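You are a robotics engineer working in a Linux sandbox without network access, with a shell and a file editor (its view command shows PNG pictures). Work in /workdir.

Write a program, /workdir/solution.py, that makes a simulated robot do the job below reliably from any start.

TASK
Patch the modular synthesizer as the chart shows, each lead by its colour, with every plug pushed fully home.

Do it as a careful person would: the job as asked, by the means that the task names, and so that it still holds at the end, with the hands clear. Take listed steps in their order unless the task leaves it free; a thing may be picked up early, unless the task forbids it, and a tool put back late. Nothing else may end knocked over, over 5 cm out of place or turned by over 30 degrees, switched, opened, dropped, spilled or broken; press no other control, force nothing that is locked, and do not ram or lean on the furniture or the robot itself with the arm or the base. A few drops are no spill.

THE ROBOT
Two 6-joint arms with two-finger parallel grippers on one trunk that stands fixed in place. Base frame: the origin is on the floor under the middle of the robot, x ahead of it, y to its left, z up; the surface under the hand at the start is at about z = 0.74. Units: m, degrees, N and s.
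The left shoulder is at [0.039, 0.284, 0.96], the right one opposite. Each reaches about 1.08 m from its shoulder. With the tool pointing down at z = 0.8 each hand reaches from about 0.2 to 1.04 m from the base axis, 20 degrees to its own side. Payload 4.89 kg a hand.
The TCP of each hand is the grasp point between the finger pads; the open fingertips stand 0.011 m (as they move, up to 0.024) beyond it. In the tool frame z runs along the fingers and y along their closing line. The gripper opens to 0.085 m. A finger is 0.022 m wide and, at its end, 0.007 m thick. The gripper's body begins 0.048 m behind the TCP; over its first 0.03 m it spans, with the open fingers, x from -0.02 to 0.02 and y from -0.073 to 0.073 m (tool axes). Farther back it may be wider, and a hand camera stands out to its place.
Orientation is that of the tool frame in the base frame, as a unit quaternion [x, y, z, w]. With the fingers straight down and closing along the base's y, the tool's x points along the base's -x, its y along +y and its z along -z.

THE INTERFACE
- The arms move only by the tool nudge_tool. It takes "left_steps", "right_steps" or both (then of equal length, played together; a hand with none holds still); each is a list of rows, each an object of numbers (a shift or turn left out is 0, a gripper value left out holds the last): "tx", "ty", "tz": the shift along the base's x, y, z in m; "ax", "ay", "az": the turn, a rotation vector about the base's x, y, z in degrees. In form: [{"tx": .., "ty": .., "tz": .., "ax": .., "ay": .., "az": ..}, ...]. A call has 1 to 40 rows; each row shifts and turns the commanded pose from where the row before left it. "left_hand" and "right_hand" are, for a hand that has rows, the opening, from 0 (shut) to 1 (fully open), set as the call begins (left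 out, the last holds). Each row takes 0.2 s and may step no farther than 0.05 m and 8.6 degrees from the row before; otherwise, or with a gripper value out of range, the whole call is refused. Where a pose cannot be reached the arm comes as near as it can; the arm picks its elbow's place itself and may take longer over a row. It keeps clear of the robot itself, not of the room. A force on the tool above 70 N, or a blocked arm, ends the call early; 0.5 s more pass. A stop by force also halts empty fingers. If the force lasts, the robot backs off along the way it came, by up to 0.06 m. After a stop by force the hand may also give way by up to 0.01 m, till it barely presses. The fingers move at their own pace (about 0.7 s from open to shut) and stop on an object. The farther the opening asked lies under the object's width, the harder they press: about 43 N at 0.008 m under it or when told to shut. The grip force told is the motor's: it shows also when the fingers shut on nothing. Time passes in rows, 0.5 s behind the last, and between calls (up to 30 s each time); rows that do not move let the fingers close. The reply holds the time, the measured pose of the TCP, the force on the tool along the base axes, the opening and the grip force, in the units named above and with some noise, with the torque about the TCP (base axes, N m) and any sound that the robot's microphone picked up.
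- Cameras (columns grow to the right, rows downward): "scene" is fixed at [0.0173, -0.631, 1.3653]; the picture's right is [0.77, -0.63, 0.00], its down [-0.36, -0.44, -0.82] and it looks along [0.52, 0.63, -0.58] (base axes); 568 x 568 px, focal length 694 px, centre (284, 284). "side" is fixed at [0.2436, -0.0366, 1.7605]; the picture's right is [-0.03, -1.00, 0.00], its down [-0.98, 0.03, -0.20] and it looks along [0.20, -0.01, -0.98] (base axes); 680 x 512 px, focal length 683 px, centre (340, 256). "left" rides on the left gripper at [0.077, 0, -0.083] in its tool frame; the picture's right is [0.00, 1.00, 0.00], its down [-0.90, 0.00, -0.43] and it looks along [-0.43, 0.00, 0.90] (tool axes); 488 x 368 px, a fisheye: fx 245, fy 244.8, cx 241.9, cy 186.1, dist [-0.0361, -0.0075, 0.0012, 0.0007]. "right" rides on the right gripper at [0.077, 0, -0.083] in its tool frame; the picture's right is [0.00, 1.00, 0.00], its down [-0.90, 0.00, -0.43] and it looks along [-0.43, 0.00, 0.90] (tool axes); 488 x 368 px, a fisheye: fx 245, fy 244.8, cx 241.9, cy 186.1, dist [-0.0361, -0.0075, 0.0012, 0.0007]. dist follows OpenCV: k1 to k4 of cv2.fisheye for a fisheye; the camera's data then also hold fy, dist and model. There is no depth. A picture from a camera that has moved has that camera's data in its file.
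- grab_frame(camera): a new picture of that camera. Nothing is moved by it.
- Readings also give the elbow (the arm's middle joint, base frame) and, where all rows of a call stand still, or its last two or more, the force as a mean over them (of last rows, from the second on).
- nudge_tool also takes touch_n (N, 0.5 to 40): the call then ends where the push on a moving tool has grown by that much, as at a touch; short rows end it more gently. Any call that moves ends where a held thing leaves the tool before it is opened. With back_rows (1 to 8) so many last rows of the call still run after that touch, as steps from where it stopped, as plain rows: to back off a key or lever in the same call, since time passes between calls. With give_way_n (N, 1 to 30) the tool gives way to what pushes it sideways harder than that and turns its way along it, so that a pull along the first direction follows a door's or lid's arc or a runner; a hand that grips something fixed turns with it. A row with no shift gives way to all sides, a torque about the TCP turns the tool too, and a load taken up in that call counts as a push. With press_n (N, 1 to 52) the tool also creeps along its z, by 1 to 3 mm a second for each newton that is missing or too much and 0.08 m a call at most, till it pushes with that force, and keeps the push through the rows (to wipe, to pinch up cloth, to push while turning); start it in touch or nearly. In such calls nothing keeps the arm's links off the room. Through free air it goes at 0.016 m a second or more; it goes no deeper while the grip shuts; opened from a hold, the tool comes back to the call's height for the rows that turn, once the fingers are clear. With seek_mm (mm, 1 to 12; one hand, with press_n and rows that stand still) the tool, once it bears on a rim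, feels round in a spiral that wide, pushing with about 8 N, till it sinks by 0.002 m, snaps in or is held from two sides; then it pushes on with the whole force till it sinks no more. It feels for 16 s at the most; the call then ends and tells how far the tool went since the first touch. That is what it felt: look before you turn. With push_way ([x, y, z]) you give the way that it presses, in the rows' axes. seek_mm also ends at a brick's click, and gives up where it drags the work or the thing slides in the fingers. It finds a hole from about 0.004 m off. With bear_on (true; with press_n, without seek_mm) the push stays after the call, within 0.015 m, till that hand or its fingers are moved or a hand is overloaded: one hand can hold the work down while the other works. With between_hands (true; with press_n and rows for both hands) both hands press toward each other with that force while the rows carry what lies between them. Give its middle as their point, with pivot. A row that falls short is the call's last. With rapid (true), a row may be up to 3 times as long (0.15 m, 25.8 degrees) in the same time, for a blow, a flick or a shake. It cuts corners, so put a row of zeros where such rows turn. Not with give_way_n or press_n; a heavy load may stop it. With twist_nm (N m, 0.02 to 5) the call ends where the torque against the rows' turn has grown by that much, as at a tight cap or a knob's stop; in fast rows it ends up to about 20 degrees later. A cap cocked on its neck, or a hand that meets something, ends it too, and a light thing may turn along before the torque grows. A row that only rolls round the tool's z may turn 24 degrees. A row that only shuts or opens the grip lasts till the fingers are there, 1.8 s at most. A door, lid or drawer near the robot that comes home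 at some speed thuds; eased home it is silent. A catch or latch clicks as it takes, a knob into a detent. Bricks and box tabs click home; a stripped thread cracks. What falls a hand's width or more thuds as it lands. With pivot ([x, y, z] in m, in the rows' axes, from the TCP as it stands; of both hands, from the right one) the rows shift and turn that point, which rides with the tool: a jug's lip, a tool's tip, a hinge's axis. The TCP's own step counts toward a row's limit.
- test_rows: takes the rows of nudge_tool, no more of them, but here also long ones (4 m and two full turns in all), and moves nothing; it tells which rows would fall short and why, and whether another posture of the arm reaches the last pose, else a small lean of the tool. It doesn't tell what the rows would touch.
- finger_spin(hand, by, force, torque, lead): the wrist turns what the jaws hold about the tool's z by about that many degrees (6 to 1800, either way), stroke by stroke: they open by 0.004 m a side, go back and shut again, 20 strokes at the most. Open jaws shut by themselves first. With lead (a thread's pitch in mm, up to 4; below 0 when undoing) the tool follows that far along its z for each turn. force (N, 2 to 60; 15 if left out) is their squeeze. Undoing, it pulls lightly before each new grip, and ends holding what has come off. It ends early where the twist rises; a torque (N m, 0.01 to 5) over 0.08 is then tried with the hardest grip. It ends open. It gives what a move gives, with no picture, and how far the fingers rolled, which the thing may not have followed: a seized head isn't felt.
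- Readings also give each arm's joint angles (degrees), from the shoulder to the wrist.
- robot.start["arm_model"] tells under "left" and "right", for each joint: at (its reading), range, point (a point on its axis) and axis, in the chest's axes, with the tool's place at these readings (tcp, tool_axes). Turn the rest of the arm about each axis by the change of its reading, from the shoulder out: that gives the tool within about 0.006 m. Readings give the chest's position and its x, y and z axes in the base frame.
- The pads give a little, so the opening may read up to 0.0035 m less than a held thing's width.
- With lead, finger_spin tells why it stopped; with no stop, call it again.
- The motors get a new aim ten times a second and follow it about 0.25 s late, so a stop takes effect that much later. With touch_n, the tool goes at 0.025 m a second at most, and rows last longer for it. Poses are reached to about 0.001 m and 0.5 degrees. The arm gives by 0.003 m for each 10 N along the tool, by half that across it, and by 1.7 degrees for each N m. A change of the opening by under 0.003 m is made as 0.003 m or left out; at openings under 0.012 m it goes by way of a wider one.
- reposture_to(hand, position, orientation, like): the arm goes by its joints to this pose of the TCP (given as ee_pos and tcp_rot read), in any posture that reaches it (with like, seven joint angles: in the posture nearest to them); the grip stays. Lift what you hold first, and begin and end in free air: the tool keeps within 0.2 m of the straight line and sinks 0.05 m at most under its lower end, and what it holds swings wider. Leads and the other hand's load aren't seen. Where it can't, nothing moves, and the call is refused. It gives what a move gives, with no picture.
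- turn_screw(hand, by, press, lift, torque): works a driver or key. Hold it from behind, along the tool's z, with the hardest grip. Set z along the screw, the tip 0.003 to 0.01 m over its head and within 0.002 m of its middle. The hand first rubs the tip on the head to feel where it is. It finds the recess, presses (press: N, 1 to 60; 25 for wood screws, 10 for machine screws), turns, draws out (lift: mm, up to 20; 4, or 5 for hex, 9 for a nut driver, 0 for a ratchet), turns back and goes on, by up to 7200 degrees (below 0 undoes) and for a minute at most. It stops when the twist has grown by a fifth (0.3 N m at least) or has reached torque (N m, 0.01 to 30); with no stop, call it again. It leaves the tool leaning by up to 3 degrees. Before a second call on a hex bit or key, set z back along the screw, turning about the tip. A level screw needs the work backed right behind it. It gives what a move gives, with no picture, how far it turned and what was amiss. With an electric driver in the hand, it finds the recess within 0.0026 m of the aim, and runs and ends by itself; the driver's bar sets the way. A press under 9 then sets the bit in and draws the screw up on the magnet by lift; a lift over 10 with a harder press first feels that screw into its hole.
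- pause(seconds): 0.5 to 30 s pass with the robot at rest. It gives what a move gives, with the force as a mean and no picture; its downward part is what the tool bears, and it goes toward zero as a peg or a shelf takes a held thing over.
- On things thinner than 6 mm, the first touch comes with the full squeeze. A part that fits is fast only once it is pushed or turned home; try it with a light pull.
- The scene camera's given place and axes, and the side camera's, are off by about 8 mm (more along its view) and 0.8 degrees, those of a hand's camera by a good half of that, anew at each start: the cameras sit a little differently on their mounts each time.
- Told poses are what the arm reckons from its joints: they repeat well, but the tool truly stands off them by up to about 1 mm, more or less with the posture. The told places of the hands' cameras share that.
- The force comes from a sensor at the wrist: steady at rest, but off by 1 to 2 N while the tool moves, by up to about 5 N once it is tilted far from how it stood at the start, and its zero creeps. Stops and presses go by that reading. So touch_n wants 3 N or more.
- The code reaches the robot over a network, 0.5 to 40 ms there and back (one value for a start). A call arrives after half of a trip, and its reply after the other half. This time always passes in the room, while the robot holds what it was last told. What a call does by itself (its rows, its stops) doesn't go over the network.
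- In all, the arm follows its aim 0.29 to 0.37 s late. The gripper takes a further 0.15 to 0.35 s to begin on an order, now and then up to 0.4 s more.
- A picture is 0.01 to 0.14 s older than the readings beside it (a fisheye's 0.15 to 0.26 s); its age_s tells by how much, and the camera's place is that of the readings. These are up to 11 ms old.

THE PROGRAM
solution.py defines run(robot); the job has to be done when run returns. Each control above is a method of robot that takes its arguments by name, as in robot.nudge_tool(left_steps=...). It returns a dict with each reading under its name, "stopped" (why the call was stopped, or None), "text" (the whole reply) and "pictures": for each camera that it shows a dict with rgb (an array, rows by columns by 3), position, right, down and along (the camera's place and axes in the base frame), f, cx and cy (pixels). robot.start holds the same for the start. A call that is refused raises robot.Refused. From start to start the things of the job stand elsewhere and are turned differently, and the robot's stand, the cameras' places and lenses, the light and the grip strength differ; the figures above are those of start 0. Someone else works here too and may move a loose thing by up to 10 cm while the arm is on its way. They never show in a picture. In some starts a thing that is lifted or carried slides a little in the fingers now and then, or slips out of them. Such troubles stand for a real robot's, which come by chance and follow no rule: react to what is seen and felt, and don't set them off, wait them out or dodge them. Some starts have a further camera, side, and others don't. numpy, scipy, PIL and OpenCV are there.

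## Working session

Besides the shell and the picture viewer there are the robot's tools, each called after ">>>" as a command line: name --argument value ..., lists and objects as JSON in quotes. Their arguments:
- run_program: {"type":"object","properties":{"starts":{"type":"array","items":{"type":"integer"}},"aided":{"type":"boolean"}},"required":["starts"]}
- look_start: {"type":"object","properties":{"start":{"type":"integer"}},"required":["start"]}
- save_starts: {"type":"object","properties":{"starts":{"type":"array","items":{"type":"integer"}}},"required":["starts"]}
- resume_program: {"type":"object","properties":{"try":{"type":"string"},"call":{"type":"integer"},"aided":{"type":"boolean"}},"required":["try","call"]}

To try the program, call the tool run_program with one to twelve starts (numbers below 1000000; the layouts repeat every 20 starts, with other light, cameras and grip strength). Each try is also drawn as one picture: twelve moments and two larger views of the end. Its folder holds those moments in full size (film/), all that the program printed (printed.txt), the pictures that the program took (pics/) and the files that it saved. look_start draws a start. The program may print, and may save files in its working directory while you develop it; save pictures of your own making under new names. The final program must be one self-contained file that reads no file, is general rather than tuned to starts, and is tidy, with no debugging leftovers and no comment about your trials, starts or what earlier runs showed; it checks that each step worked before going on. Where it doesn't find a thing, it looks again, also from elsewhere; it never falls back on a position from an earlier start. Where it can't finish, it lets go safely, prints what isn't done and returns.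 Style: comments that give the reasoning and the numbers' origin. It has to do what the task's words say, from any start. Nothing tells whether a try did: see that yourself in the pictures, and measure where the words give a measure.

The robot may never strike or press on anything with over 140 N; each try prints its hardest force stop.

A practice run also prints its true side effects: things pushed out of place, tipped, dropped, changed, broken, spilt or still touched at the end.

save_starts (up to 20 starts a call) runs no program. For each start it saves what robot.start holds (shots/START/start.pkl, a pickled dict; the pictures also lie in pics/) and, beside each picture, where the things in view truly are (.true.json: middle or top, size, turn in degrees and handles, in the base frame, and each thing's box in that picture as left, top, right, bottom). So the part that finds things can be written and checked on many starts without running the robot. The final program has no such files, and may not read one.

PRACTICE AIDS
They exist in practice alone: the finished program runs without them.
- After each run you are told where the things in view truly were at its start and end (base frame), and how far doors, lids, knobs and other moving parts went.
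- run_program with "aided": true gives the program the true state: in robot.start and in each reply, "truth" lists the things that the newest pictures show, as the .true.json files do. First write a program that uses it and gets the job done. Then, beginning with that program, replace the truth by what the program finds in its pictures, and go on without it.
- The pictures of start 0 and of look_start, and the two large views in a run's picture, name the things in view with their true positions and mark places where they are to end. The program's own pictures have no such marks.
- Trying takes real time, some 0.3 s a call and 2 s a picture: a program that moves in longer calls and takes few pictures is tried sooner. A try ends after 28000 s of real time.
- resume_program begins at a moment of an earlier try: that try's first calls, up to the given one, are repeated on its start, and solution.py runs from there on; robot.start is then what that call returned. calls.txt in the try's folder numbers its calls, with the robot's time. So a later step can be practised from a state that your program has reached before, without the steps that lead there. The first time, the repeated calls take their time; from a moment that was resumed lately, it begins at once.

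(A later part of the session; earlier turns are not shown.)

```bash
cd /workdir && cat src/a_base.py src/b_view.py src/d_plugs.py
```

```text
import cv2
import numpy as np
from scipy import ndimage, optimize
from scipy.spatial import cKDTree
from scipy.spatial.transform import Rotation

UP = np.array([0.0, 0.0, 1.0])
HANDS = ("left", "right")
OTHER = {"left": "right", "right": "left"}
SIDE = {"left": 1.0, "right": -1.0}     # sign of y on the hand's own side
TABLE_Z = 0.74
FULL_OPEN = 0.085


def unit(v):
    return v / np.linalg.norm(v, axis=-1, keepdims=True)


def heading(degrees):
    """The level unit vector at this angle from the base's x."""
    a = np.radians(degrees)
    return np.stack([np.cos(a), np.sin(a), 0.0 * a], -1)


def turn(rotvec):
    return Rotation.from_rotvec(rotvec).as_matrix()


def angle_between(a, b):
    return np.degrees(np.arccos(np.clip(unit(a) @ unit(b), -1, 1)))


def aim(yaw, lean):
    """Tool axes with the fingers leaning from straight down toward `yaw`.

    The camera rides on the side that faces away from `yaw`.
    """
    down = np.diag([-1.0, 1.0, -1.0])
    return turn(np.multiply.outer(np.radians(yaw), UP)) @ turn([0, -np.radians(lean), 0]) @ down


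def ramp(x, zero, one):
    return np.clip((x - zero) / (one - zero), 0.0, 1.0)


def search(score, middle, spread, step):
    """The best point within `spread` of `middle` and its score: a grid, then ever finer ones round the best."""
    def grid(centre, half, step):
        axes = [c + s * np.arange(-round(h / s), round(h / s) + 1) for c, h, s in zip(centre, half, step)]
        return np.stack(np.meshgrid(*axes), -1).reshape(-1, len(axes))

    points, step = grid(middle, spread, step), np.array(step)
    for keep in (24, 8, 3, 1):
        scores = np.concatenate([score(points[k:k + 4000]) for k in range(0, len(points), 4000)])
        best, step = points[np.argsort(-scores)[:keep]], step / 2
        points = np.concatenate([grid(point, step, step) for point in best])
    return best[0], float(scores.max())


# ---------------------------------------------------------------- robot shape

def finger_reach(width):
    """How far the fingertips stand beyond the TCP: they swing on 57 mm links."""
    return 0.024 - 0.057 + np.sqrt(0.057 ** 2 - (width / 2 - 0.005) ** 2)


def finger_boxes(width):
    """The two fingers as (low corner, high corner) in the tool frame."""
    tip, inner = finger_reach(width), width / 2
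    return [(np.array([-0.011, y, tip - 0.044]), np.array([0.011, y + 0.013, tip]))
            for y in (inner, -inner - 0.013)]


def chain(a, b, radius, count):
    """Spheres (x, y, z, radius) from a to b; a and b may be stacks of points."""
    t = np.linspace(0, 1, count)[:, None]
    centres = np.asarray(a)[..., None, :] * (1 - t) + np.asarray(b)[..., None, :] * t
    return np.concatenate([centres, np.full(centres.shape[:-1] + (1,), radius)], -1)


def gripper_spheres(width):
    """The gripper behind its fingers, in the tool frame, as measured from side views."""
    tip, half, opened = finger_reach(width), width / 2, width / FULL_OPEN
    parts = [chain([0, -0.022, -0.070], [0, 0.022, -0.070], 0.024, 3),         # palm
             chain([0, 0, -0.110], [0, 0, -0.240], 0.040, 6),                   # motor and wrist
             chain([-0.043, 0, -0.092], [-0.043, 0, -0.112], 0.026, 2),         # box at its back
             chain([0.082, 0, -0.098], [0.082, 0, -0.098], 0.023, 1)]           # camera
    for s in (1, -1):
        knuckle = [0, s * (0.057 + 0.010 * opened), -0.067 - 0.019 * opened]
        parts.append(chain([0, s * (half + 0.022), tip - 0.051], knuckle, 0.013, 5))
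        parts.append(chain([0, s * (half + 0.004), tip - 0.050], [0, s * 0.013, -0.060], 0.016, 3))
    return np.concatenate(parts)


def finger_points(width):
    """Points on the fingers' outlines, as spheres of no size."""
    grids = [np.stack(np.meshgrid(*map(np.linspace, lo, hi, (3, 2, 4))), -1).reshape(-1, 3)
             for lo, hi in finger_boxes(width)]
    return np.pad(np.concatenate(grids), ((0, 0), (0, 1)))


def placed(spheres, p, R):
    """Tool-frame spheres at one pose or at a stack of poses."""
    centres = p[..., None, :] + spheres[:, :3] @ np.swapaxes(R, -1, -2)
    radii = np.broadcast_to(spheres[:, 3:], centres.shape[:-1] + (1,))
    return np.concatenate([centres, radii], -1)


UPPER_ARM, FROM_WRIST = np.s_[:6], np.s_[14:]       # among the spheres of an arm


class Arm:
    """Closed-form kinematics of one arm, in the elbow-up posture that it starts in."""

    def __init__(self, model, chest):
        point, axis = np.array(model["point"]) + chest, np.array(model["axis"])
        tcp, across = np.array(model["tcp"]) + chest, axis[1]

        def in_plane(v):
            return np.linalg.norm(v - (v @ across) * across)

        wrist = point[5] + ((tcp - point[5]) @ axis[5]) * axis[5]
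        self.base, self.sense = point[0], np.sign(axis[0][2])
        self.offset = (wrist - self.base) @ across
        self.upper, self.fore = in_plane(point[3] - point[1]), in_plane(point[4] - point[3])
        self.link, self.tool = np.linalg.norm(wrist - point[5]), np.linalg.norm(tcp - wrist)
        self.limits = np.delete(np.array(model["range"]), 2, 0)     # the third entry is no joint

    def solve(self, p, R):
        """Joint angles (NaN out of reach) and the links' spheres for a stack of poses."""
        x, z = R[..., 0], R[..., 2]
        wrist = p - self.tool * z
        d = wrist - self.base
        with np.errstate(invalid="ignore"):
            swing = np.arctan2(d[:, 1], d[:, 0]) - np.arcsin(self.offset / np.hypot(d[:, 0], d[:, 1]))
            out = np.stack([np.cos(swing), np.sin(swing), 0 * swing], -1)
            across = np.cross(UP, out)
            link = unit(np.cross(z, across))
            cuff = wrist - self.link * link
            r, h = ((cuff - self.base) * out).sum(-1), cuff[:, 2] - self.base[2]
            bend = np.arccos((r * r + h * h - self.upper ** 2 - self.fore ** 2) / (2 * self.upper * self.fore))
        lift = np.arctan2(r, h) - np.arctan2(self.fore * np.sin(bend), self.upper + self.fore * np.cos(bend))
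        pitch = lift + bend + np.arctan2(link[:, 2], (link * out).sum(-1))
        tilt = np.pi / 2 - self.sense * np.arcsin((z * across).sum(-1))
        roll = -self.sense * np.arctan2((np.cross(link, x) * z).sum(-1), -(link * x).sum(-1))
        joints = np.degrees(np.stack([self.sense * swing, lift, bend, pitch, tilt, roll], -1))
        elbow = self.base + self.upper * (np.sin(lift)[:, None] * out + np.cos(lift)[:, None] * UP)
        aside = self.offset * across
        spheres = np.concatenate([chain(self.base + aside, elbow + aside, 0.062, 6),
                                  chain(elbow, cuff - aside, 0.055, 8),
                                  chain(cuff - 1.2 * aside, cuff, 0.050, 4),
                                  chain(cuff - 0.02 * link, wrist, 0.050, 4),
                                  chain(wrist - 0.02 * z, wrist, 0.048, 2)], 1)
        return joints, spheres

    def slack(self, joints):
        """Degrees left to the nearest joint stop; a near-straight elbow counts as one."""
        room = np.minimum(joints - self.limits[:, 0], self.limits[:, 1] - joints).min(-1)
        return np.nan_to_num(np.minimum(room, joints[:, 2] - 15), nan=-90.0)


def poses_between(start, goal, count):
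    """Poses evenly spaced on the straight move from `start` to `goal`, without the start itself."""
    t = np.arange(1, count + 1)[:, None] / count
    rotvec = Rotation.from_matrix(goal[1] @ start[1].T).as_rotvec()
    return start[0] + t * (goal[0] - start[0]), turn(t * rotvec) @ start[1]


def poses_along(start, goals, step, degrees):
    """Poses on straight moves through `goals`, at most `step` and `degrees` apart."""
    legs = []
    for a, b in zip([start] + goals, goals):
        angle = np.degrees(Rotation.from_matrix(b[1] @ a[1].T).magnitude())
        legs.append(poses_between(a, b, int(max(np.linalg.norm(b[0] - a[0]) / step, angle / degrees)) + 1))
    return tuple(np.concatenate(part) for part in zip(*legs))


# -------------------------------------------------------------------- cameras

FAR = 10.0


class Lens:
    """What belongs to one hand's camera: its fisheye model, mounting error and colour cast."""

    def __init__(self, picture):
        self.focal = np.array([picture["f"], picture.get("fy", picture["f"])])
        self.centre = np.array([picture["cx"], picture["cy"]])
        self.k = np.array(picture.get("dist", np.zeros(4)))
        self.mount = np.zeros(6)        # rotation vector and shift, in the camera's axes
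        self.gain = np.ones(3, np.float32)
        rows, cols = picture["rgb"].shape[:2]
        m = (np.stack(np.meshgrid(np.arange(cols), np.arange(rows)), -1) - self.centre) / self.focal
        radius = np.maximum(np.linalg.norm(m, axis=-1), 1e-9)
        table = np.linspace(0, 1.5, 1500)
        theta = np.interp(radius, self.distort(table), table)
        self.rays = np.dstack([m * (np.sin(theta) / radius)[..., None], np.cos(theta)])
        self.lit = radius < 1.02        # the fisheye's image circle; the corners are black

    def distort(self, theta):
        t = theta * theta
        return theta * (1 + t * (self.k[0] + t * (self.k[1] + t * (self.k[2] + t * self.k[3]))))

    def pixel(self, q):
        r = np.maximum(np.hypot(q[..., 0], q[..., 1]), 1e-9)
        theta = np.minimum(np.arctan2(r, q[..., 2]), 1.5)
        return q[..., :2] * (self.distort(theta) / r)[..., None] * self.focal + self.centre


class View:
    """One picture of a hand's camera, with the shape of the robot when it was taken."""

    def __init__(self, hand, picture, lens, grippers, links):
        self.hand, self.lens, self.raw = hand, lens, picture["rgb"]
        self.grippers, self.links = grippers, links     # {hand: (p, R, width)}, other arm's spheres
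        u, _, vt = np.linalg.svd(np.array([picture[k] for k in ("right", "down", "along")]).T)
        self.told = (np.array(picture["position"]), u @ vt)
        self.wobble = np.zeros(6)       # the arm's own error in this picture, once the panel has shown it
        self.refresh()

    def refresh(self):
        """Apply the lens's present calibration."""
        self.eye, self.axes = self.mounted(self.lens.mount + self.wobble)
        self.rgb = self.raw.astype(np.float32) * self.lens.gain
        self.cache = {}

    def mounted(self, error):
        eye, axes = self.told
        return eye + axes @ error[3:], axes @ turn(error[:3])

    def pixel(self, points):
        return self.lens.pixel((points - self.eye) @ self.axes)

    def rays(self, window=np.s_[:, :]):
        return self.lens.rays[window] @ self.axes.T

    def sample(self, image, points, smooth=True):
        """Values of `image` where the points appear; zero outside the picture."""
        uv = self.pixel(points).astype(np.float32).reshape(-1, 2)
        n = len(uv)
        grid = np.pad(uv, ((0, -n % 1024), (0, 0))).reshape(-1, 1024, 2)    # remap wants a 2-D map
        got = cv2.remap(image, grid, None, cv2.INTER_LINEAR if smooth else cv2.INTER_NEAREST)
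        return got.reshape((-1,) + image.shape[2:])[:n].reshape(points.shape[:-1] + image.shape[2:])

    def free_range(self):
        """How far each pixel sees before it meets the robot; zero in the black corners."""
        if "range" not in self.cache:
            rays = self.rays(np.s_[::2, ::2]).astype(np.float32)
            depth = np.where(self.lens.lit[::2, ::2], FAR, 0.0)
            spheres = [self.links]
            for p, R, width in self.grippers.values():
                body = placed(gripper_spheres(width), p, R)
                spheres.append(body[np.linalg.norm(body[:, :3] - self.eye, axis=1) > body[:, 3] + 0.008])
                for lo, hi in finger_boxes(width):
                    depth = np.minimum(depth, box_depth((self.eye - p) @ R, rays @ R, lo - 0.0005, hi + 0.0005))
            spheres = np.concatenate(spheres)
            distances = np.linalg.norm(spheres[:, :3] - self.eye, axis=1)
            cones = np.sqrt(1 - np.minimum((spheres[:, 3] + 0.003) / distances, 1) ** 2)
            hit = rays @ unit(spheres[:, :3] - self.eye).T.astype(np.float32) > cones
            depth = np.minimum(depth, np.where(hit, (distances - spheres[:, 3]).astype(np.float32), FAR).min(-1))
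            size = self.raw.shape[1::-1]
            self.cache["range"] = cv2.resize(depth.astype(np.float32), size, interpolation=cv2.INTER_NEAREST)
        return self.cache["range"]

    def open_pixels(self):
        """1 where the picture surely shows the room and not the robot, else 0."""
        if "open" not in self.cache:
            self.cache["open"] = cv2.erode((self.free_range() == FAR).astype(np.float32), np.ones((7, 7)))
        return self.cache["open"]

    def sees(self, points):
        return self.sample(self.free_range(), points, False) > np.linalg.norm(points - self.eye, axis=-1)


def box_depth(origin, rays, lo, hi):
    """Distance along each ray to an axis-aligned box; infinite where it misses."""
    with np.errstate(divide="ignore", invalid="ignore"):
        a, b = (lo - origin) / rays, (hi - origin) / rays
    enter, leave = np.minimum(a, b).max(-1), np.maximum(a, b).min(-1)
    return np.where((enter <= leave) & (leave > 0), enter, np.inf)


def balance_colours(lens, views):
    """Set the gains that make the grey table, most of any overhead picture, neutral."""
    pixels = np.concatenate([v.raw[v.open_pixels() > 0] for v in views]).astype(np.float32)
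    level = np.median(pixels, axis=0)
    for spread in (0.3, 0.15):
        level = np.median(pixels[np.abs(pixels / level - 1).max(1) < spread], axis=0)
    lens.gain = (1 / level).astype(np.float32)


# ---------------------------------------------------------------------- plugs

# Hue (degrees) and saturation of each lead once the table is made neutral, and how far the hue
# may stray: half the way to the next colour on the table (another lead, a teal block, a module).
LEAD_COLOURS = {"red": (2.0, 0.65, 10), "orange": (22.0, 0.76, 10), "yellow": (46.5, 0.76, 11),
                "green": (131.0, 0.52, 25), "blue": (223.5, 0.63, 12)}

PIN_LENGTH, PIN_RADIUS, BARREL_LENGTH, BARREL_RADIUS = 0.014, 0.00175, 0.024, 0.006
# The outline as (distance behind the barrel's face, radius): barrel, strain relief, start of the cord.
OUTLINE = np.array([(s, BARREL_RADIUS) for s in (0.002, 0.004, 0.008, 0.012, 0.017, 0.021)]
                   + [(0.029, 0.0038), (0.033, 0.0032), (0.038, 0.0022), (0.041, 0.0022)])


class Plug:
    """A plug by the middle of its barrel's face and the way from there to its cord."""

    def __init__(self, face, back, score=0.0):
        self.face, self.back, self.score = face, back, score
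        self.tip, self.middle = face - PIN_LENGTH * back, face + BARREL_LENGTH / 2 * back

    def carried(self, p, R):
        """This plug, given in a tool frame, in the base frame."""
        return Plug(p + R @ self.face, R @ self.back, self.score)

    def seen_from(self, p, R):
        return Plug((self.face - p) @ R, self.back @ R, self.score)


def coloured(view, colour):
    """For each pixel, the share of it that a lead of this colour covers."""
    if colour not in view.cache:
        hue, saturation, value = cv2.split(cv2.cvtColor(cv2.GaussianBlur(view.rgb, (0, 0), 0.5), cv2.COLOR_RGB2HSV))
        own_hue, own_saturation, stray = LEAD_COLOURS[colour]
        chroma = saturation * value * ramp(np.abs((hue - own_hue + 180) % 360 - 180) / stray, 1.2, 0.7)
        # Saturation tells a lead from duller things (the 0.1 mutes the grain in black parts);
        # the comparison with the nearby peak puts the edge halfway whatever lies behind it.
        strong = chroma / (value + 0.1) / (0.92 * own_saturation)
        edge = chroma / (cv2.dilate(chroma, np.ones((5, 5))) + 0.01)
        view.cache[colour] = np.minimum(np.minimum(strong, edge / 0.9), 1).astype(np.float32)
    return view.cache[colour]


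def signed_distance(share, zoom):
    """Distance in pixels to the half-share edge, positive inside, on a grid `zoom` times finer."""
    inside = (cv2.resize(share, None, fx=zoom, fy=zoom, interpolation=cv2.INTER_LINEAR) > 0.5).astype(np.uint8)
    inner, outer = (np.minimum(cv2.distanceTransform(m, cv2.DIST_L2, 5), 1000) for m in (inside, 1 - inside))
    return np.where(inside, inner - 0.5, 0.5 - outer) / zoom


def barrel_points(views, colour, lo, hi):
    """The likeliest points in a box to lie in a barrel: of the right thickness from all sides."""
    points = np.stack(np.meshgrid(*[np.arange(a, b, 0.004, np.float32) for a, b in zip(lo, hi)]), -1).reshape(-1, 3)
    hits = np.zeros(len(points))
    for view in views:
        hits += view.sample(coloured(view, colour), points) > 0.5
    points = points[hits >= 2]
    if not len(points):
        return []
    total, weight = 0.0, 0.5
    for view in views:
        depth = signed_distance(coloured(view, colour), 1).astype(np.float32)
        radius = BARREL_RADIUS * view.lens.focal[0] / np.linalg.norm(points - view.eye, axis=1)
        own, around = (view.sample(m, points) / radius for m in (depth, cv2.dilate(depth, np.ones((9, 9)))))
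        seen = view.sees(points)
        total = total + seen * ramp(own, 0.25, 0.75) * ramp(around, 1.8, 1.3)
        weight = weight + seen
    score, best = total / weight, []
    while len(best) < 10 and score.max() > 0.2:
        best.append(points[score.argmax()])
        score[np.linalg.norm(points - best[-1], axis=1) < 0.015] = 0
    return best


def picture_axes(view, face, back):
    """Across and along a plug as the camera sees it, and how far its face bulges out in that view."""
    sight = unit(face - view.eye)
    across = unit(np.cross(back, sight) + 1e-9)
    return across, np.cross(sight, across), BARREL_RADIUS * np.abs((back * sight).sum(-1, keepdims=True))


def plug_score(views, colour, face, back):
    """For stacks of poses: near 1 where all views show a blunt barrel, alone, with a thin tail."""
    parts = {"barrel": [(s, a) for s in (0.003, 0.009, 0.015, 0.021) for a in (-0.003, 0.003)],
             "tail": [(0.029, 0), (0.035, 0), (0.041, 0)],
             "beside": [(s, a) for s in (0.003, 0.012, 0.021) for a in (-0.0095, 0.0095)],
             "neck": [(0.039, -0.0045), (0.039, 0.0045)],
             "ahead": [(0, -0.003), (0, 0.003)]}
    s, a = np.concatenate(list(parts.values())).astype(np.float32).T[..., None]
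    part = np.repeat(list(parts), [len(spots) for spots in parts.values()])
    filled, count = 0.0, 0.0
    for view in views:
        across, along, bulge = (v[:, None] for v in picture_axes(view, face, back))
        points = face[:, None] + s * back[:, None] + a * across - (part == "ahead")[:, None] * (bulge + 0.004) * along
        share, seen = ramp(view.sample(coloured(view, colour), points), 0.2, 0.6), view.sees(points)
        filled, count = filled + share * seen, count + seen

    def share_of(name):
        return filled[:, part == name].sum(1) / (count[:, part == name].sum(1) + 0.1)

    # A bent cord may cover one side of the neck; only a thick thing covers both.
    neck = (filled / (count + 0.1))[:, part == "neck"].min(1)
    return (share_of("barrel") * (0.3 + 0.7 * share_of("tail"))
            * ramp(share_of("beside"), 0.6, 0) * (1 - neck) * (1 - 0.8 * share_of("ahead")))


def fit_plug(views, colour, plug, pads=None):
    """Lay a plug's outline on the colour's edges in all views.

    `pads` is the pose of a hand that holds it; its pads keep the plug in their middle plane.
    """
    zoom, maps = 3, []
    for view in views:
        half = int(0.045 * view.lens.focal[0] / np.linalg.norm(plug.middle - view.eye))
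        corner = np.round(view.pixel(plug.middle)) - half
        crop = cv2.getRectSubPix(coloured(view, colour), (2 * half + 1,) * 2, tuple(map(float, corner + half)))
        maps.append((corner, signed_distance(crop, zoom)))
    sideways = np.linalg.svd(plug.back[None])[2][1:]
    arc = np.radians([50, 62, 118, 130])[:, None]       # the pin hides the middle of the face's rim

    def pose(x):
        return plug.face + 0.01 * x[:3], unit(plug.back + 0.3 * x[3:] @ sideways)

    def outline(view, face, back):
        across, along, bulge = picture_axes(view, face, back)
        sides = [face + OUTLINE[:, :1] * back + k * OUTLINE[:, 1:] * across for k in (-1, 1)]
        return np.concatenate(sides + [face + BARREL_RADIUS * np.cos(arc) * across - bulge * np.sin(arc) * along])

    def residuals(x, seen, tolerance):
        face, back = pose(x)
        out = [x]
        for view, (corner, distance), use in zip(views, maps, seen):
            uv = (view.pixel(outline(view, face, back)[use]) - corner + 0.5) * zoom - 0.5
            e = ndimage.map_coordinates(distance, uv.T[::-1], order=1, mode="nearest") / 0.5    # good to half a pixel
            out.append(e / np.sqrt(1 + (e / tolerance) ** 2))
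        if pads is not None:
            out.append([(face - pads[0]) @ pads[1][:, 1] / 0.0002, back @ pads[1][:, 1] / 0.005])
        return np.concatenate(out)

    x = np.zeros(5)
    for tolerance in (6.0, 2.0):
        seen = [view.sees(outline(view, *pose(x))) for view in views]
        x = optimize.least_squares(lambda y: residuals(y - 1, seen, tolerance), x + 1, diff_step=0.01, max_nfev=20).x - 1
    face, back = pose(x)
    return Plug(face, back, float(plug_score(views, colour, face[None], back[None])[0]))


def all_ways(count=300):
    """Unit vectors spread evenly over the sphere."""
    z, a = np.linspace(-1, 1, count), np.arange(count) * np.pi * (3 - np.sqrt(5))
    return np.stack([np.sqrt(1 - z * z) * np.cos(a), np.sqrt(1 - z * z) * np.sin(a), z], -1)


def find_plugs(views, colour, lo, hi):
    """The plugs of this colour in a box, in any attitude, the surest first."""
    backs = np.repeat(all_ways(), 6, 0)
    behind = np.tile(np.linspace(0.003, 0.023, 6), len(backs) // 6)[:, None]
    found = []
    for point in barrel_points(views, colour, lo, hi):
        faces = point - behind * backs
        scores = plug_score(views, colour, faces, backs)
        if scores.max() > 0.25:
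            found.append(fit_plug(views, colour, Plug(faces[scores.argmax()], backs[scores.argmax()])))
    distinct = []
    for plug in sorted(found, key=lambda p: -p.score):
        if all(np.linalg.norm(plug.middle - other.middle) > 0.011 for other in distinct):
            distinct.append(plug)
    return distinct
```

```bash
cd /workdir && cat src/f_hands.py src/g_grasps.py
```

```text
# ---------------------------------------------------------------------- hands

class Trouble(Exception):
    """A step did not work; the caller looks again and starts over from the present state."""


STILL = {"tx": 0.0}
SELF_GAP = 0.021        # the robot refuses to bring its own parts closer than about 2 cm
CAMERA, CAMERA_AXIS = np.array([0.077, 0, -0.083]), np.array([-0.43, 0, 0.90])      # in the tool frame


def as_rows(start, points, axes):
    """The rows of nudge_tool that lead from `start` through these poses.

    The robot rounds rows to 0.1 mm and 0.01 degrees, so each row makes up for the last one's rounding.
    """
    (p, R), rows = start, []
    for point, turned in zip(points, axes):
        shift, twist = np.round(point - p, 4), np.round(Rotation.from_matrix(turned @ R.T).as_rotvec(degrees=True), 2)
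        p, R = p + shift, turn(np.radians(twist)) @ R
        rows.append(dict(zip(("tx", "ty", "tz", "ax", "ay", "az"), map(float, (*shift, *twist)))))
    return rows


class Hands:
    """Both arms: their pictures, what they hold, and moves that are checked before and after."""

    def __init__(self, robot):
        self.robot, self.reading = robot, robot.start
        chest = np.array(robot.start["chest position"])
        self.arms = {hand: Arm(robot.start["arm_model"][hand], chest) for hand in HANDS}
        self.lenses = {hand: Lens(robot.start["pictures"][hand]) for hand in HANDS}
        self.held = {}                      # hand: its plug, in the tool frame
        self.room = None                    # unknown until the first pictures
        self.fixtures = np.zeros((0, 4))    # spheres round the plugs that are in

    def pose(self, hand):
        return np.array(self.reading[hand + "_ee_pos"]), Rotation.from_quat(self.reading[hand + "_tcp_rot"]).as_matrix()

    def width(self, hand):
        return float(np.clip(self.reading[hand + "_width"], 0, FULL_OPEN))

    def force(self, hand):
        """The mean force on the tool over the still rows that end every move."""
        return np.array(self.reading.get(hand + "_mean force", self.reading[hand + "_contact_force"]))

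    def look(self, hand):
        picture = self.robot.grab_frame(camera=hand)["pictures"][hand]
        p, R = self.pose(OTHER[hand])
        links = self.arms[OTHER[hand]].solve(p[None], R[None])[1][0]
        grippers = {h: self.pose(h) + (self.width(h),) for h in HANDS}
        return View(hand, picture, self.lenses[hand], grippers, np.nan_to_num(links))

    # ---- checking

    def margins(self, paths, width=None, pins=True):
        """For each step of the hands' paths {hand: (points, axes)}, the room to spare in metres."""
        bodies, spare = {}, np.inf
        for hand in HANDS:
            points, axes = paths.get(hand) or [part[None] for part in self.pose(hand)]
            opening = width if width and hand in paths else self.width(hand)
            joints, links = self.arms[hand].solve(points, axes)
            body = np.concatenate([np.nan_to_num(links), placed(gripper_spheres(opening), points, axes)], 1)
            tips = finger_points(opening)
            if pins and hand in self.held:
                tips = np.concatenate([tips, chain(self.held[hand].tip, self.held[hand].face, 0.0, 2)])
            tips = placed(tips, points, axes)
            bodies[hand] = np.concatenate([body, tips[:, ::3]], 1)
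            if hand in paths:
                # A joint's last 5 degrees are left alone; each further degree counts as 2 mm.
                spare = np.minimum(spare, (self.arms[hand].slack(joints) - 5) * 0.002)
                spare = np.minimum(spare, sphere_gaps(body[:, FROM_WRIST], body[:, UPPER_ARM]).min(1) - SELF_GAP)
                spare = np.minimum(spare, self.room_for(body).min(1) - 0.004)
                spare = np.minimum(spare, self.room_for(tips).min(1))
        return np.minimum(spare, sphere_gaps(*bodies.values()).min(-1) - SELF_GAP)

    def room_for(self, spheres):
        if self.room is None:       # nothing on the table is taller than the chart
            return spheres[..., 2] - spheres[..., 3] - np.where(spheres[..., 0] > 0.2, 1.01, TABLE_Z)
        return np.minimum(self.room.clearance(spheres), sphere_gaps(spheres, self.fixtures))

    def in_reach(self, ways):
        """Ask the robot, which also knows the shape of its trunk, about the ways {hand: poses}, in up to 40 rows."""
        rows = {}
        for hand, way in ways.items():
            start = self.pose(hand)
            legs = [poses_between(a, b, min(40 // len(way), 8)) for a, b in zip([start] + way, way)]
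            rows[hand + "_steps"] = as_rows(start, *map(np.concatenate, zip(*legs)))
        return "fall short" not in self.robot.test_rows(**rows)["text"]

    def route(self, hand, goal, width=None, beyond=()):
        """Poses that lead to the goal, as directly as the room allows, or None.

        The poses `beyond` the goal must be in reach from there as well.
        """
        (p0, R0), (p1, R1) = self.pose(hand), goal
        ends = self.margins({hand: (np.array([p0, p1]), np.array([R0, R1]))}, width)
        if ends[1] < 0:
            return None
        ways, asked = [[]], []
        for z in (max(p0[2], p1[2]), max(p0[2], p1[2]) + 0.07, 1.08, 1.16):
            up, over = np.append(p0[:2], z), np.append(p1[:2], z)
            own_side = np.array([0.40, 0.34 * SIDE[hand], z])
            ways += [[(up, R0), (over, R1)], [(up, R0), ((up + over) / 2, aim(0, 0)), (over, R1)],
                     [(up, R0), (own_side, aim(0, 0)), (over, R1)], [(up, aim(0, 0)), (over, R1)]]
        # Keep 2 cm clear on the way, except close to an end that is itself tighter. As a last
        # resort, use up the allowances that the margins contain.
        for wish, pardon in ((0.02, 0.002), (0.005, 0.002), (0.0, 0.006)):
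            for k, way in enumerate(ways):
                points, axes = poses_along((p0, R0), way + [goal], 0.02, 4)
                need = np.minimum.reduce([end - pardon + 0.1 * np.linalg.norm(points - p, axis=1) for end, p in zip(ends, (p0, p1))])
                if k not in asked and len(asked) < 4 and (self.margins({hand: (points, axes)}, width) >= np.minimum(need, wish)).all():
                    if self.in_reach({hand: way + [goal, *beyond]}):
                        return way + [goal]
                    asked.append(k)
        return None

    # ---- moving

    def play(self, paths, widths=None, still=2, **options):
        """Send the paths as rows, with still rows behind them so that pictures and forces are settled.

        Rows count from the measured pose, so each move also takes out the last one's error.
        """
        rows = {hand: as_rows(self.pose(hand), *path) + [STILL] * still for hand, path in paths.items()}
        options.update({hand + "_hand": width / FULL_OPEN for hand, width in (widths or {}).items()})
        for first in range(0, max(map(len, rows.values())), 40):
            self.reading = self.robot.nudge_tool(**{h + "_steps": r[first:first + 40] for h, r in rows.items()}, **options)
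            if self.reading["stopped"] or "out of reach" in self.reading["text"]:
                break
        if "left the tool" in (self.reading["stopped"] or ""):     # give the fingers time to show which hand it was
            self.reading = self.robot.pause(seconds=1.0)
        lost = [hand for hand in self.held if self.width(hand) < 0.008]     # a barrel reads 0.012, its cord 0.004
        for hand in lost:
            del self.held[hand]
        if lost:
            raise Trouble(f"the plug slipped out of the {lost[0]} hand")

    def arrived(self, hand, goal):
        p, R = self.pose(hand)
        return np.linalg.norm(p - goal[0]) < 0.005 and Rotation.from_matrix(R @ goal[1].T).magnitude() < 0.05

    def travel(self, paths, widths=None):
        """Play paths through free air, and make sure that the hands came to their ends."""
        self.play(paths, widths)
        for hand, (points, axes) in paths.items():
            if self.reading["stopped"] or not self.arrived(hand, (points[-1], axes[-1])):
                raise Trouble(f"the {hand} hand fell short ({self.reading['stopped'] or 'out of reach'})")

    def follow(self, hand, way, width=None, step=0.04):
        self.travel({hand: poses_along(self.pose(hand), way, step, 8)}, width and {hand: width})

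    def go(self, hand, goals, width=None, beyond=()):
        """Move to the first of the goals that can be reached; False if there is none."""
        for goal in goals:
            way = self.route(hand, goal, width, beyond)
            if way:
                self.follow(hand, way, width)
                return True
        return False

    def must_go(self, hand, goals, width=None):
        if not self.go(hand, goals, width):
            raise Trouble(f"no free way for the {hand} hand")

    def go_together(self, goals, beyond=None):
        """Move both hands straight and in step, so that a lead between them stays slack; False if there is no room.

        The points `beyond` the goals must be in reach from there as well.
        """
        count = max(len(poses_along(self.pose(hand), [goals[hand]], 0.03, 6)[0]) for hand in HANDS)
        paths = {hand: poses_between(self.pose(hand), goals[hand], count) for hand in HANDS}
        spare = self.margins(paths)
        ways = {hand: [goals[hand]] + ([(beyond[hand], goals[hand][1])] if beyond else []) for hand in HANDS}
        if spare[-1] < 0 or spare.min() < min(spare[0], 0) or not self.in_reach(ways):
            return False
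        self.travel(paths)
        return True

    def shift(self, hand, by, step, **options):
        p, R = self.pose(hand)
        self.play({hand: poses_along((p, R), [(p + by, R)], step, 8)}, **options)

    def wait(self, hand, seconds, width=None):
        p, R = self.pose(hand)
        self.play({hand: (p[None], R[None])}, None if width is None else {hand: width}, still=round(seconds / 0.2))

    def release(self, hand, width):
        self.held.pop(hand, None)
        self.wait(hand, 1.0, width)


def sphere_gaps(spheres, others):
    """For each sphere, the gap to the nearest of the others."""
    apart = np.linalg.norm(spheres[..., :, None, :3] - others[..., None, :, :3], axis=-1)
    return (apart - others[..., None, :, 3]).min(-1, initial=np.inf) - spheres[..., 3]


def viewpoint(target, yaw, lean, distance):
    """A tool pose whose camera has the target 13 degrees off the tool's z, well clear of the fingers."""
    R = aim(yaw, lean)
    sight = np.array([-np.sin(np.radians(13)), 0, np.cos(np.radians(13))])
    return target - R @ (distance * sight + CAMERA), R


# --------------------------------------------------------------------- grasps
# A grasp is told by its slant, the angle from the fingers to the pin. At 45 degrees a lying
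# plug can be taken from above and later stood upright without the hand touching the panel.

BEST_SLANT = 45
APPROACH = 0.045
PAD = np.array([[-0.011, finger_reach(0.012) - 0.038], [0.011, finger_reach(0.012)]])   # (x, z) of its corners


def plug_in_pads(slant, depth):
    """A plug in the tool frame: the pads' far corner `depth` beyond its axis, 3 mm of barrel left free."""
    a = np.radians(slant)
    pin, inward = np.array([np.sin(a), 0, np.cos(a)]), np.array([-np.cos(a), 0, np.sin(a)]) * np.sign(slant)
    corners = np.array([[x, 0, PAD[1, 1]] for x in PAD[:, 0]])
    deepest = corners[(corners @ inward).argmax()]
    # Fingers that lean back from the pin end up over the barrel's middle.
    ahead = max(((corners - deepest) @ pin).max() + 0.004, 0.008)
    return Plug(deepest - depth * inward + ahead * pin, -pin), inward


def slant_of(plug):
    return np.degrees(np.arctan2(-plug.back[0], -plug.back[2]))


def fit_to_insert(plug):
    """Whether a plug, given in the tool frame, can be pushed home as it is held."""
    axis = (plug.face + np.arange(0.0005, BARREL_LENGTH, 0.001)[:, None] * plug.back)[:, ::2]
    gripped = 0.001 * ((axis > PAD[0]) & (axis < PAD[1])).all(1).sum()
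    free = min((np.array([x, 0, PAD[1, 1]]) - plug.face) @ plug.back for x in PAD[:, 0])
    return 30 < slant_of(plug) < 58 and gripped > 0.006 and free > 0.001


def grasps(hands, hand, plug, wish, width):
    """The free grasps of a plug, best first, as (cost, pose, way in, plug as it will be held).

    `wish` is the best way in. A hand may also come in skewed, to keep its knuckles off a
    bottle: the closing pads turn the plug into line.
    """
    roll, skew = (np.radians(g).reshape(-1, 1) for g in np.meshgrid(np.arange(-90, 91, 15), np.arange(-20, 21, 10)))
    ways_in = turn(roll * plug.back) @ unit(wish - (wish @ plug.back) * plug.back)
    backs = turn(skew * ways_in) @ plug.back
    frames = np.stack([backs, ways_in, np.cross(backs, ways_in)], -1)
    found = []
    for slant, awkward in ((BEST_SLANT, 0.0), (53, 0.2), (70, 1.0), (90, 1.0), (115, 1.3), (135, 1.6),
                           (-45, 1.6), (-90, 1.4), (-135, 1.8)):
        for depth in (0.011, 0.008, 0.005, 0.004):
            own, inward = plug_in_pads(slant, depth)
            axes = frames @ np.array([own.back, inward, np.cross(own.back, inward)])
            points = plug.middle - axes @ own.middle
            cost = awkward - 60 * depth + 0.6 * np.abs(roll[:, 0]) + np.abs(skew[:, 0])
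            above_table = placed(finger_points(width), points, axes)[..., 2].min(1) > TABLE_Z
            found += [(cost[k], (points[k], axes[k]), ways_in[k], own) for k in np.flatnonzero(above_table)]
    found = sorted(found, key=lambda grasp: grasp[0])[:300]
    if not found:
        return []
    points, axes, ways_in = map(np.array, zip(*[pose + (way_in,) for _, pose, way_in, _ in found]))
    closed, near, outside = (hands.margins({hand: (points - out * ways_in, axes)}, width) for out in (0, 0.012, APPROACH))
    # The fingertips all but graze the table, so room to spare is rewarded a little way out.
    roomy = np.minimum(np.minimum(near, outside), 0.012)
    free = [(grasp[0] - 50 * room,) + grasp[1:] for grasp, room, gap in zip(found, roomy, closed) if min(room, gap) > 0]
    return sorted(free, key=lambda grasp: grasp[0])


def upright(own, yaw, tip):
    """The tool pose, facing `yaw`, that stands a held plug upright with its tip at `tip`."""
    R = aim(yaw, slant_of(own))
    return tip - R @ own.tip, R


def body_evidence(view, colour, faces, backs):
    """For stacks of poses: the colour that the barrel and relief cover, less the plain background that they cover.

    Dark and hidden parts count neither way.
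    """
    if ("body", colour) not in view.cache:
        share, clear = coloured(view, colour), cv2.dilate(view.free_range(), np.ones((3, 3))) > 0.3
        view.cache["body", colour] = (share - (1 - share) * ramp(view.rgb.max(-1), 0.4, 0.6) * clear).astype(np.float32)
    s, a = np.array([(s, a) for s in np.arange(0.001, 0.042, 0.002) for a in np.arange(-0.005, 0.006, 0.002)
                     if abs(a) < np.interp(s, [0.0239, 0.024, 0.035], [0.006, 0.0045, 0.0029])], np.float32).T[..., None]
    rounding = np.sqrt(1 - (a / BARREL_RADIUS) ** 2) * (2 * s / BARREL_LENGTH - 1) * (s < BARREL_LENGTH)
    across, along, bulge = picture_axes(view, faces, backs)
    points = faces[:, None] + s * backs[:, None] + a * across[:, None] + rounding * (bulge * along)[:, None]
    length = np.abs((backs * along).sum(-1)) + 0.3 * bulge[:, 0] / BARREL_RADIUS
    distance = np.linalg.norm(faces + BARREL_LENGTH / 2 * backs - view.eye, axis=1)
    return length * (distance.mean() / distance) ** 2 * view.sample(view.cache["body", colour], points).mean(1)


def pin_evidence(view, faces, backs):
    """For stacks of poses: near 1 where the picture has an edge along each side of the bare metal pin."""
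    if "slope" not in view.cache:
        down, right = np.gradient(np.log(cv2.GaussianBlur(view.rgb.mean(-1), (0, 0), 0.7) + 0.15))
        view.cache["slope"] = (np.dstack([right, down]) / (np.hypot(right, down) + 0.06)[..., None]).astype(np.float32)
    across = picture_axes(view, faces, backs)[0]
    axis = faces[:, None] - np.linspace(0.003, PIN_LENGTH - 0.002, 7)[:, None] * backs[:, None]
    along = unit(view.pixel(axis[:, 0]) - view.pixel(axis[:, -1]))[:, None]
    edges = []
    for side in (-PIN_RADIUS, PIN_RADIUS):
        slope = view.sample(view.cache["slope"], axis + side * across[:, None])
        edges.append(np.abs((slope * along[..., ::-1] * [1, -1]).sum(-1)) - np.abs((slope * along).sum(-1)))
    return (np.minimum(*edges) + np.mean(edges, axis=0)).mean(1) / 2


def find_held(views, colour, hand, own):
    """A held plug in the tool frame, sought round where it was.

    It mostly slides and turns in the pads' plane, but the soft pads also let it lean a few
    degrees out of it. The fingers hide most of the barrel, so the pin settles where the tip is.
    """
    def poses(x):
        backs = turn(x[:, 3:4] * [0, 1, 0]) @ unit(own.back * [1, 0, 1]) + x[:, 4:] * [0, 1, 0]
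        return own.middle * [1, 0, 1] + x[:, :3] - BARREL_LENGTH / 2 * backs, unit(backs)

    def score(x, pin_weight):
        faces, backs = poses(x)
        total = -0.01 * (x[:, 1] / 0.001) ** 2 - 0.01 * (x[:, 4] / 0.05) ** 2
        for view in views:
            p, R, _ = view.grippers[hand]
            placed_plugs = (p + faces @ R.T).astype(np.float32), (backs @ R.T).astype(np.float32)
            total += body_evidence(view, colour, *placed_plugs)
            if pin_weight:
                total += pin_weight * pin_evidence(view, *placed_plugs)
        return total

    rough, _ = search(lambda x: score(x, 0), np.zeros(5), (0.018, 0, 0.018, 1.0, 0), (0.003, 0.0004, 0.003, 0.2, 0.02))
    best, value = search(lambda x: score(x, 0.2), rough, (0.0036, 0, 0.0036, 0.36, 0.06), (0.0012, 0.001, 0.0012, 0.06, 0.06))
    return Plug(*(v[0] for v in poses(best[None])), value / len(views))
```

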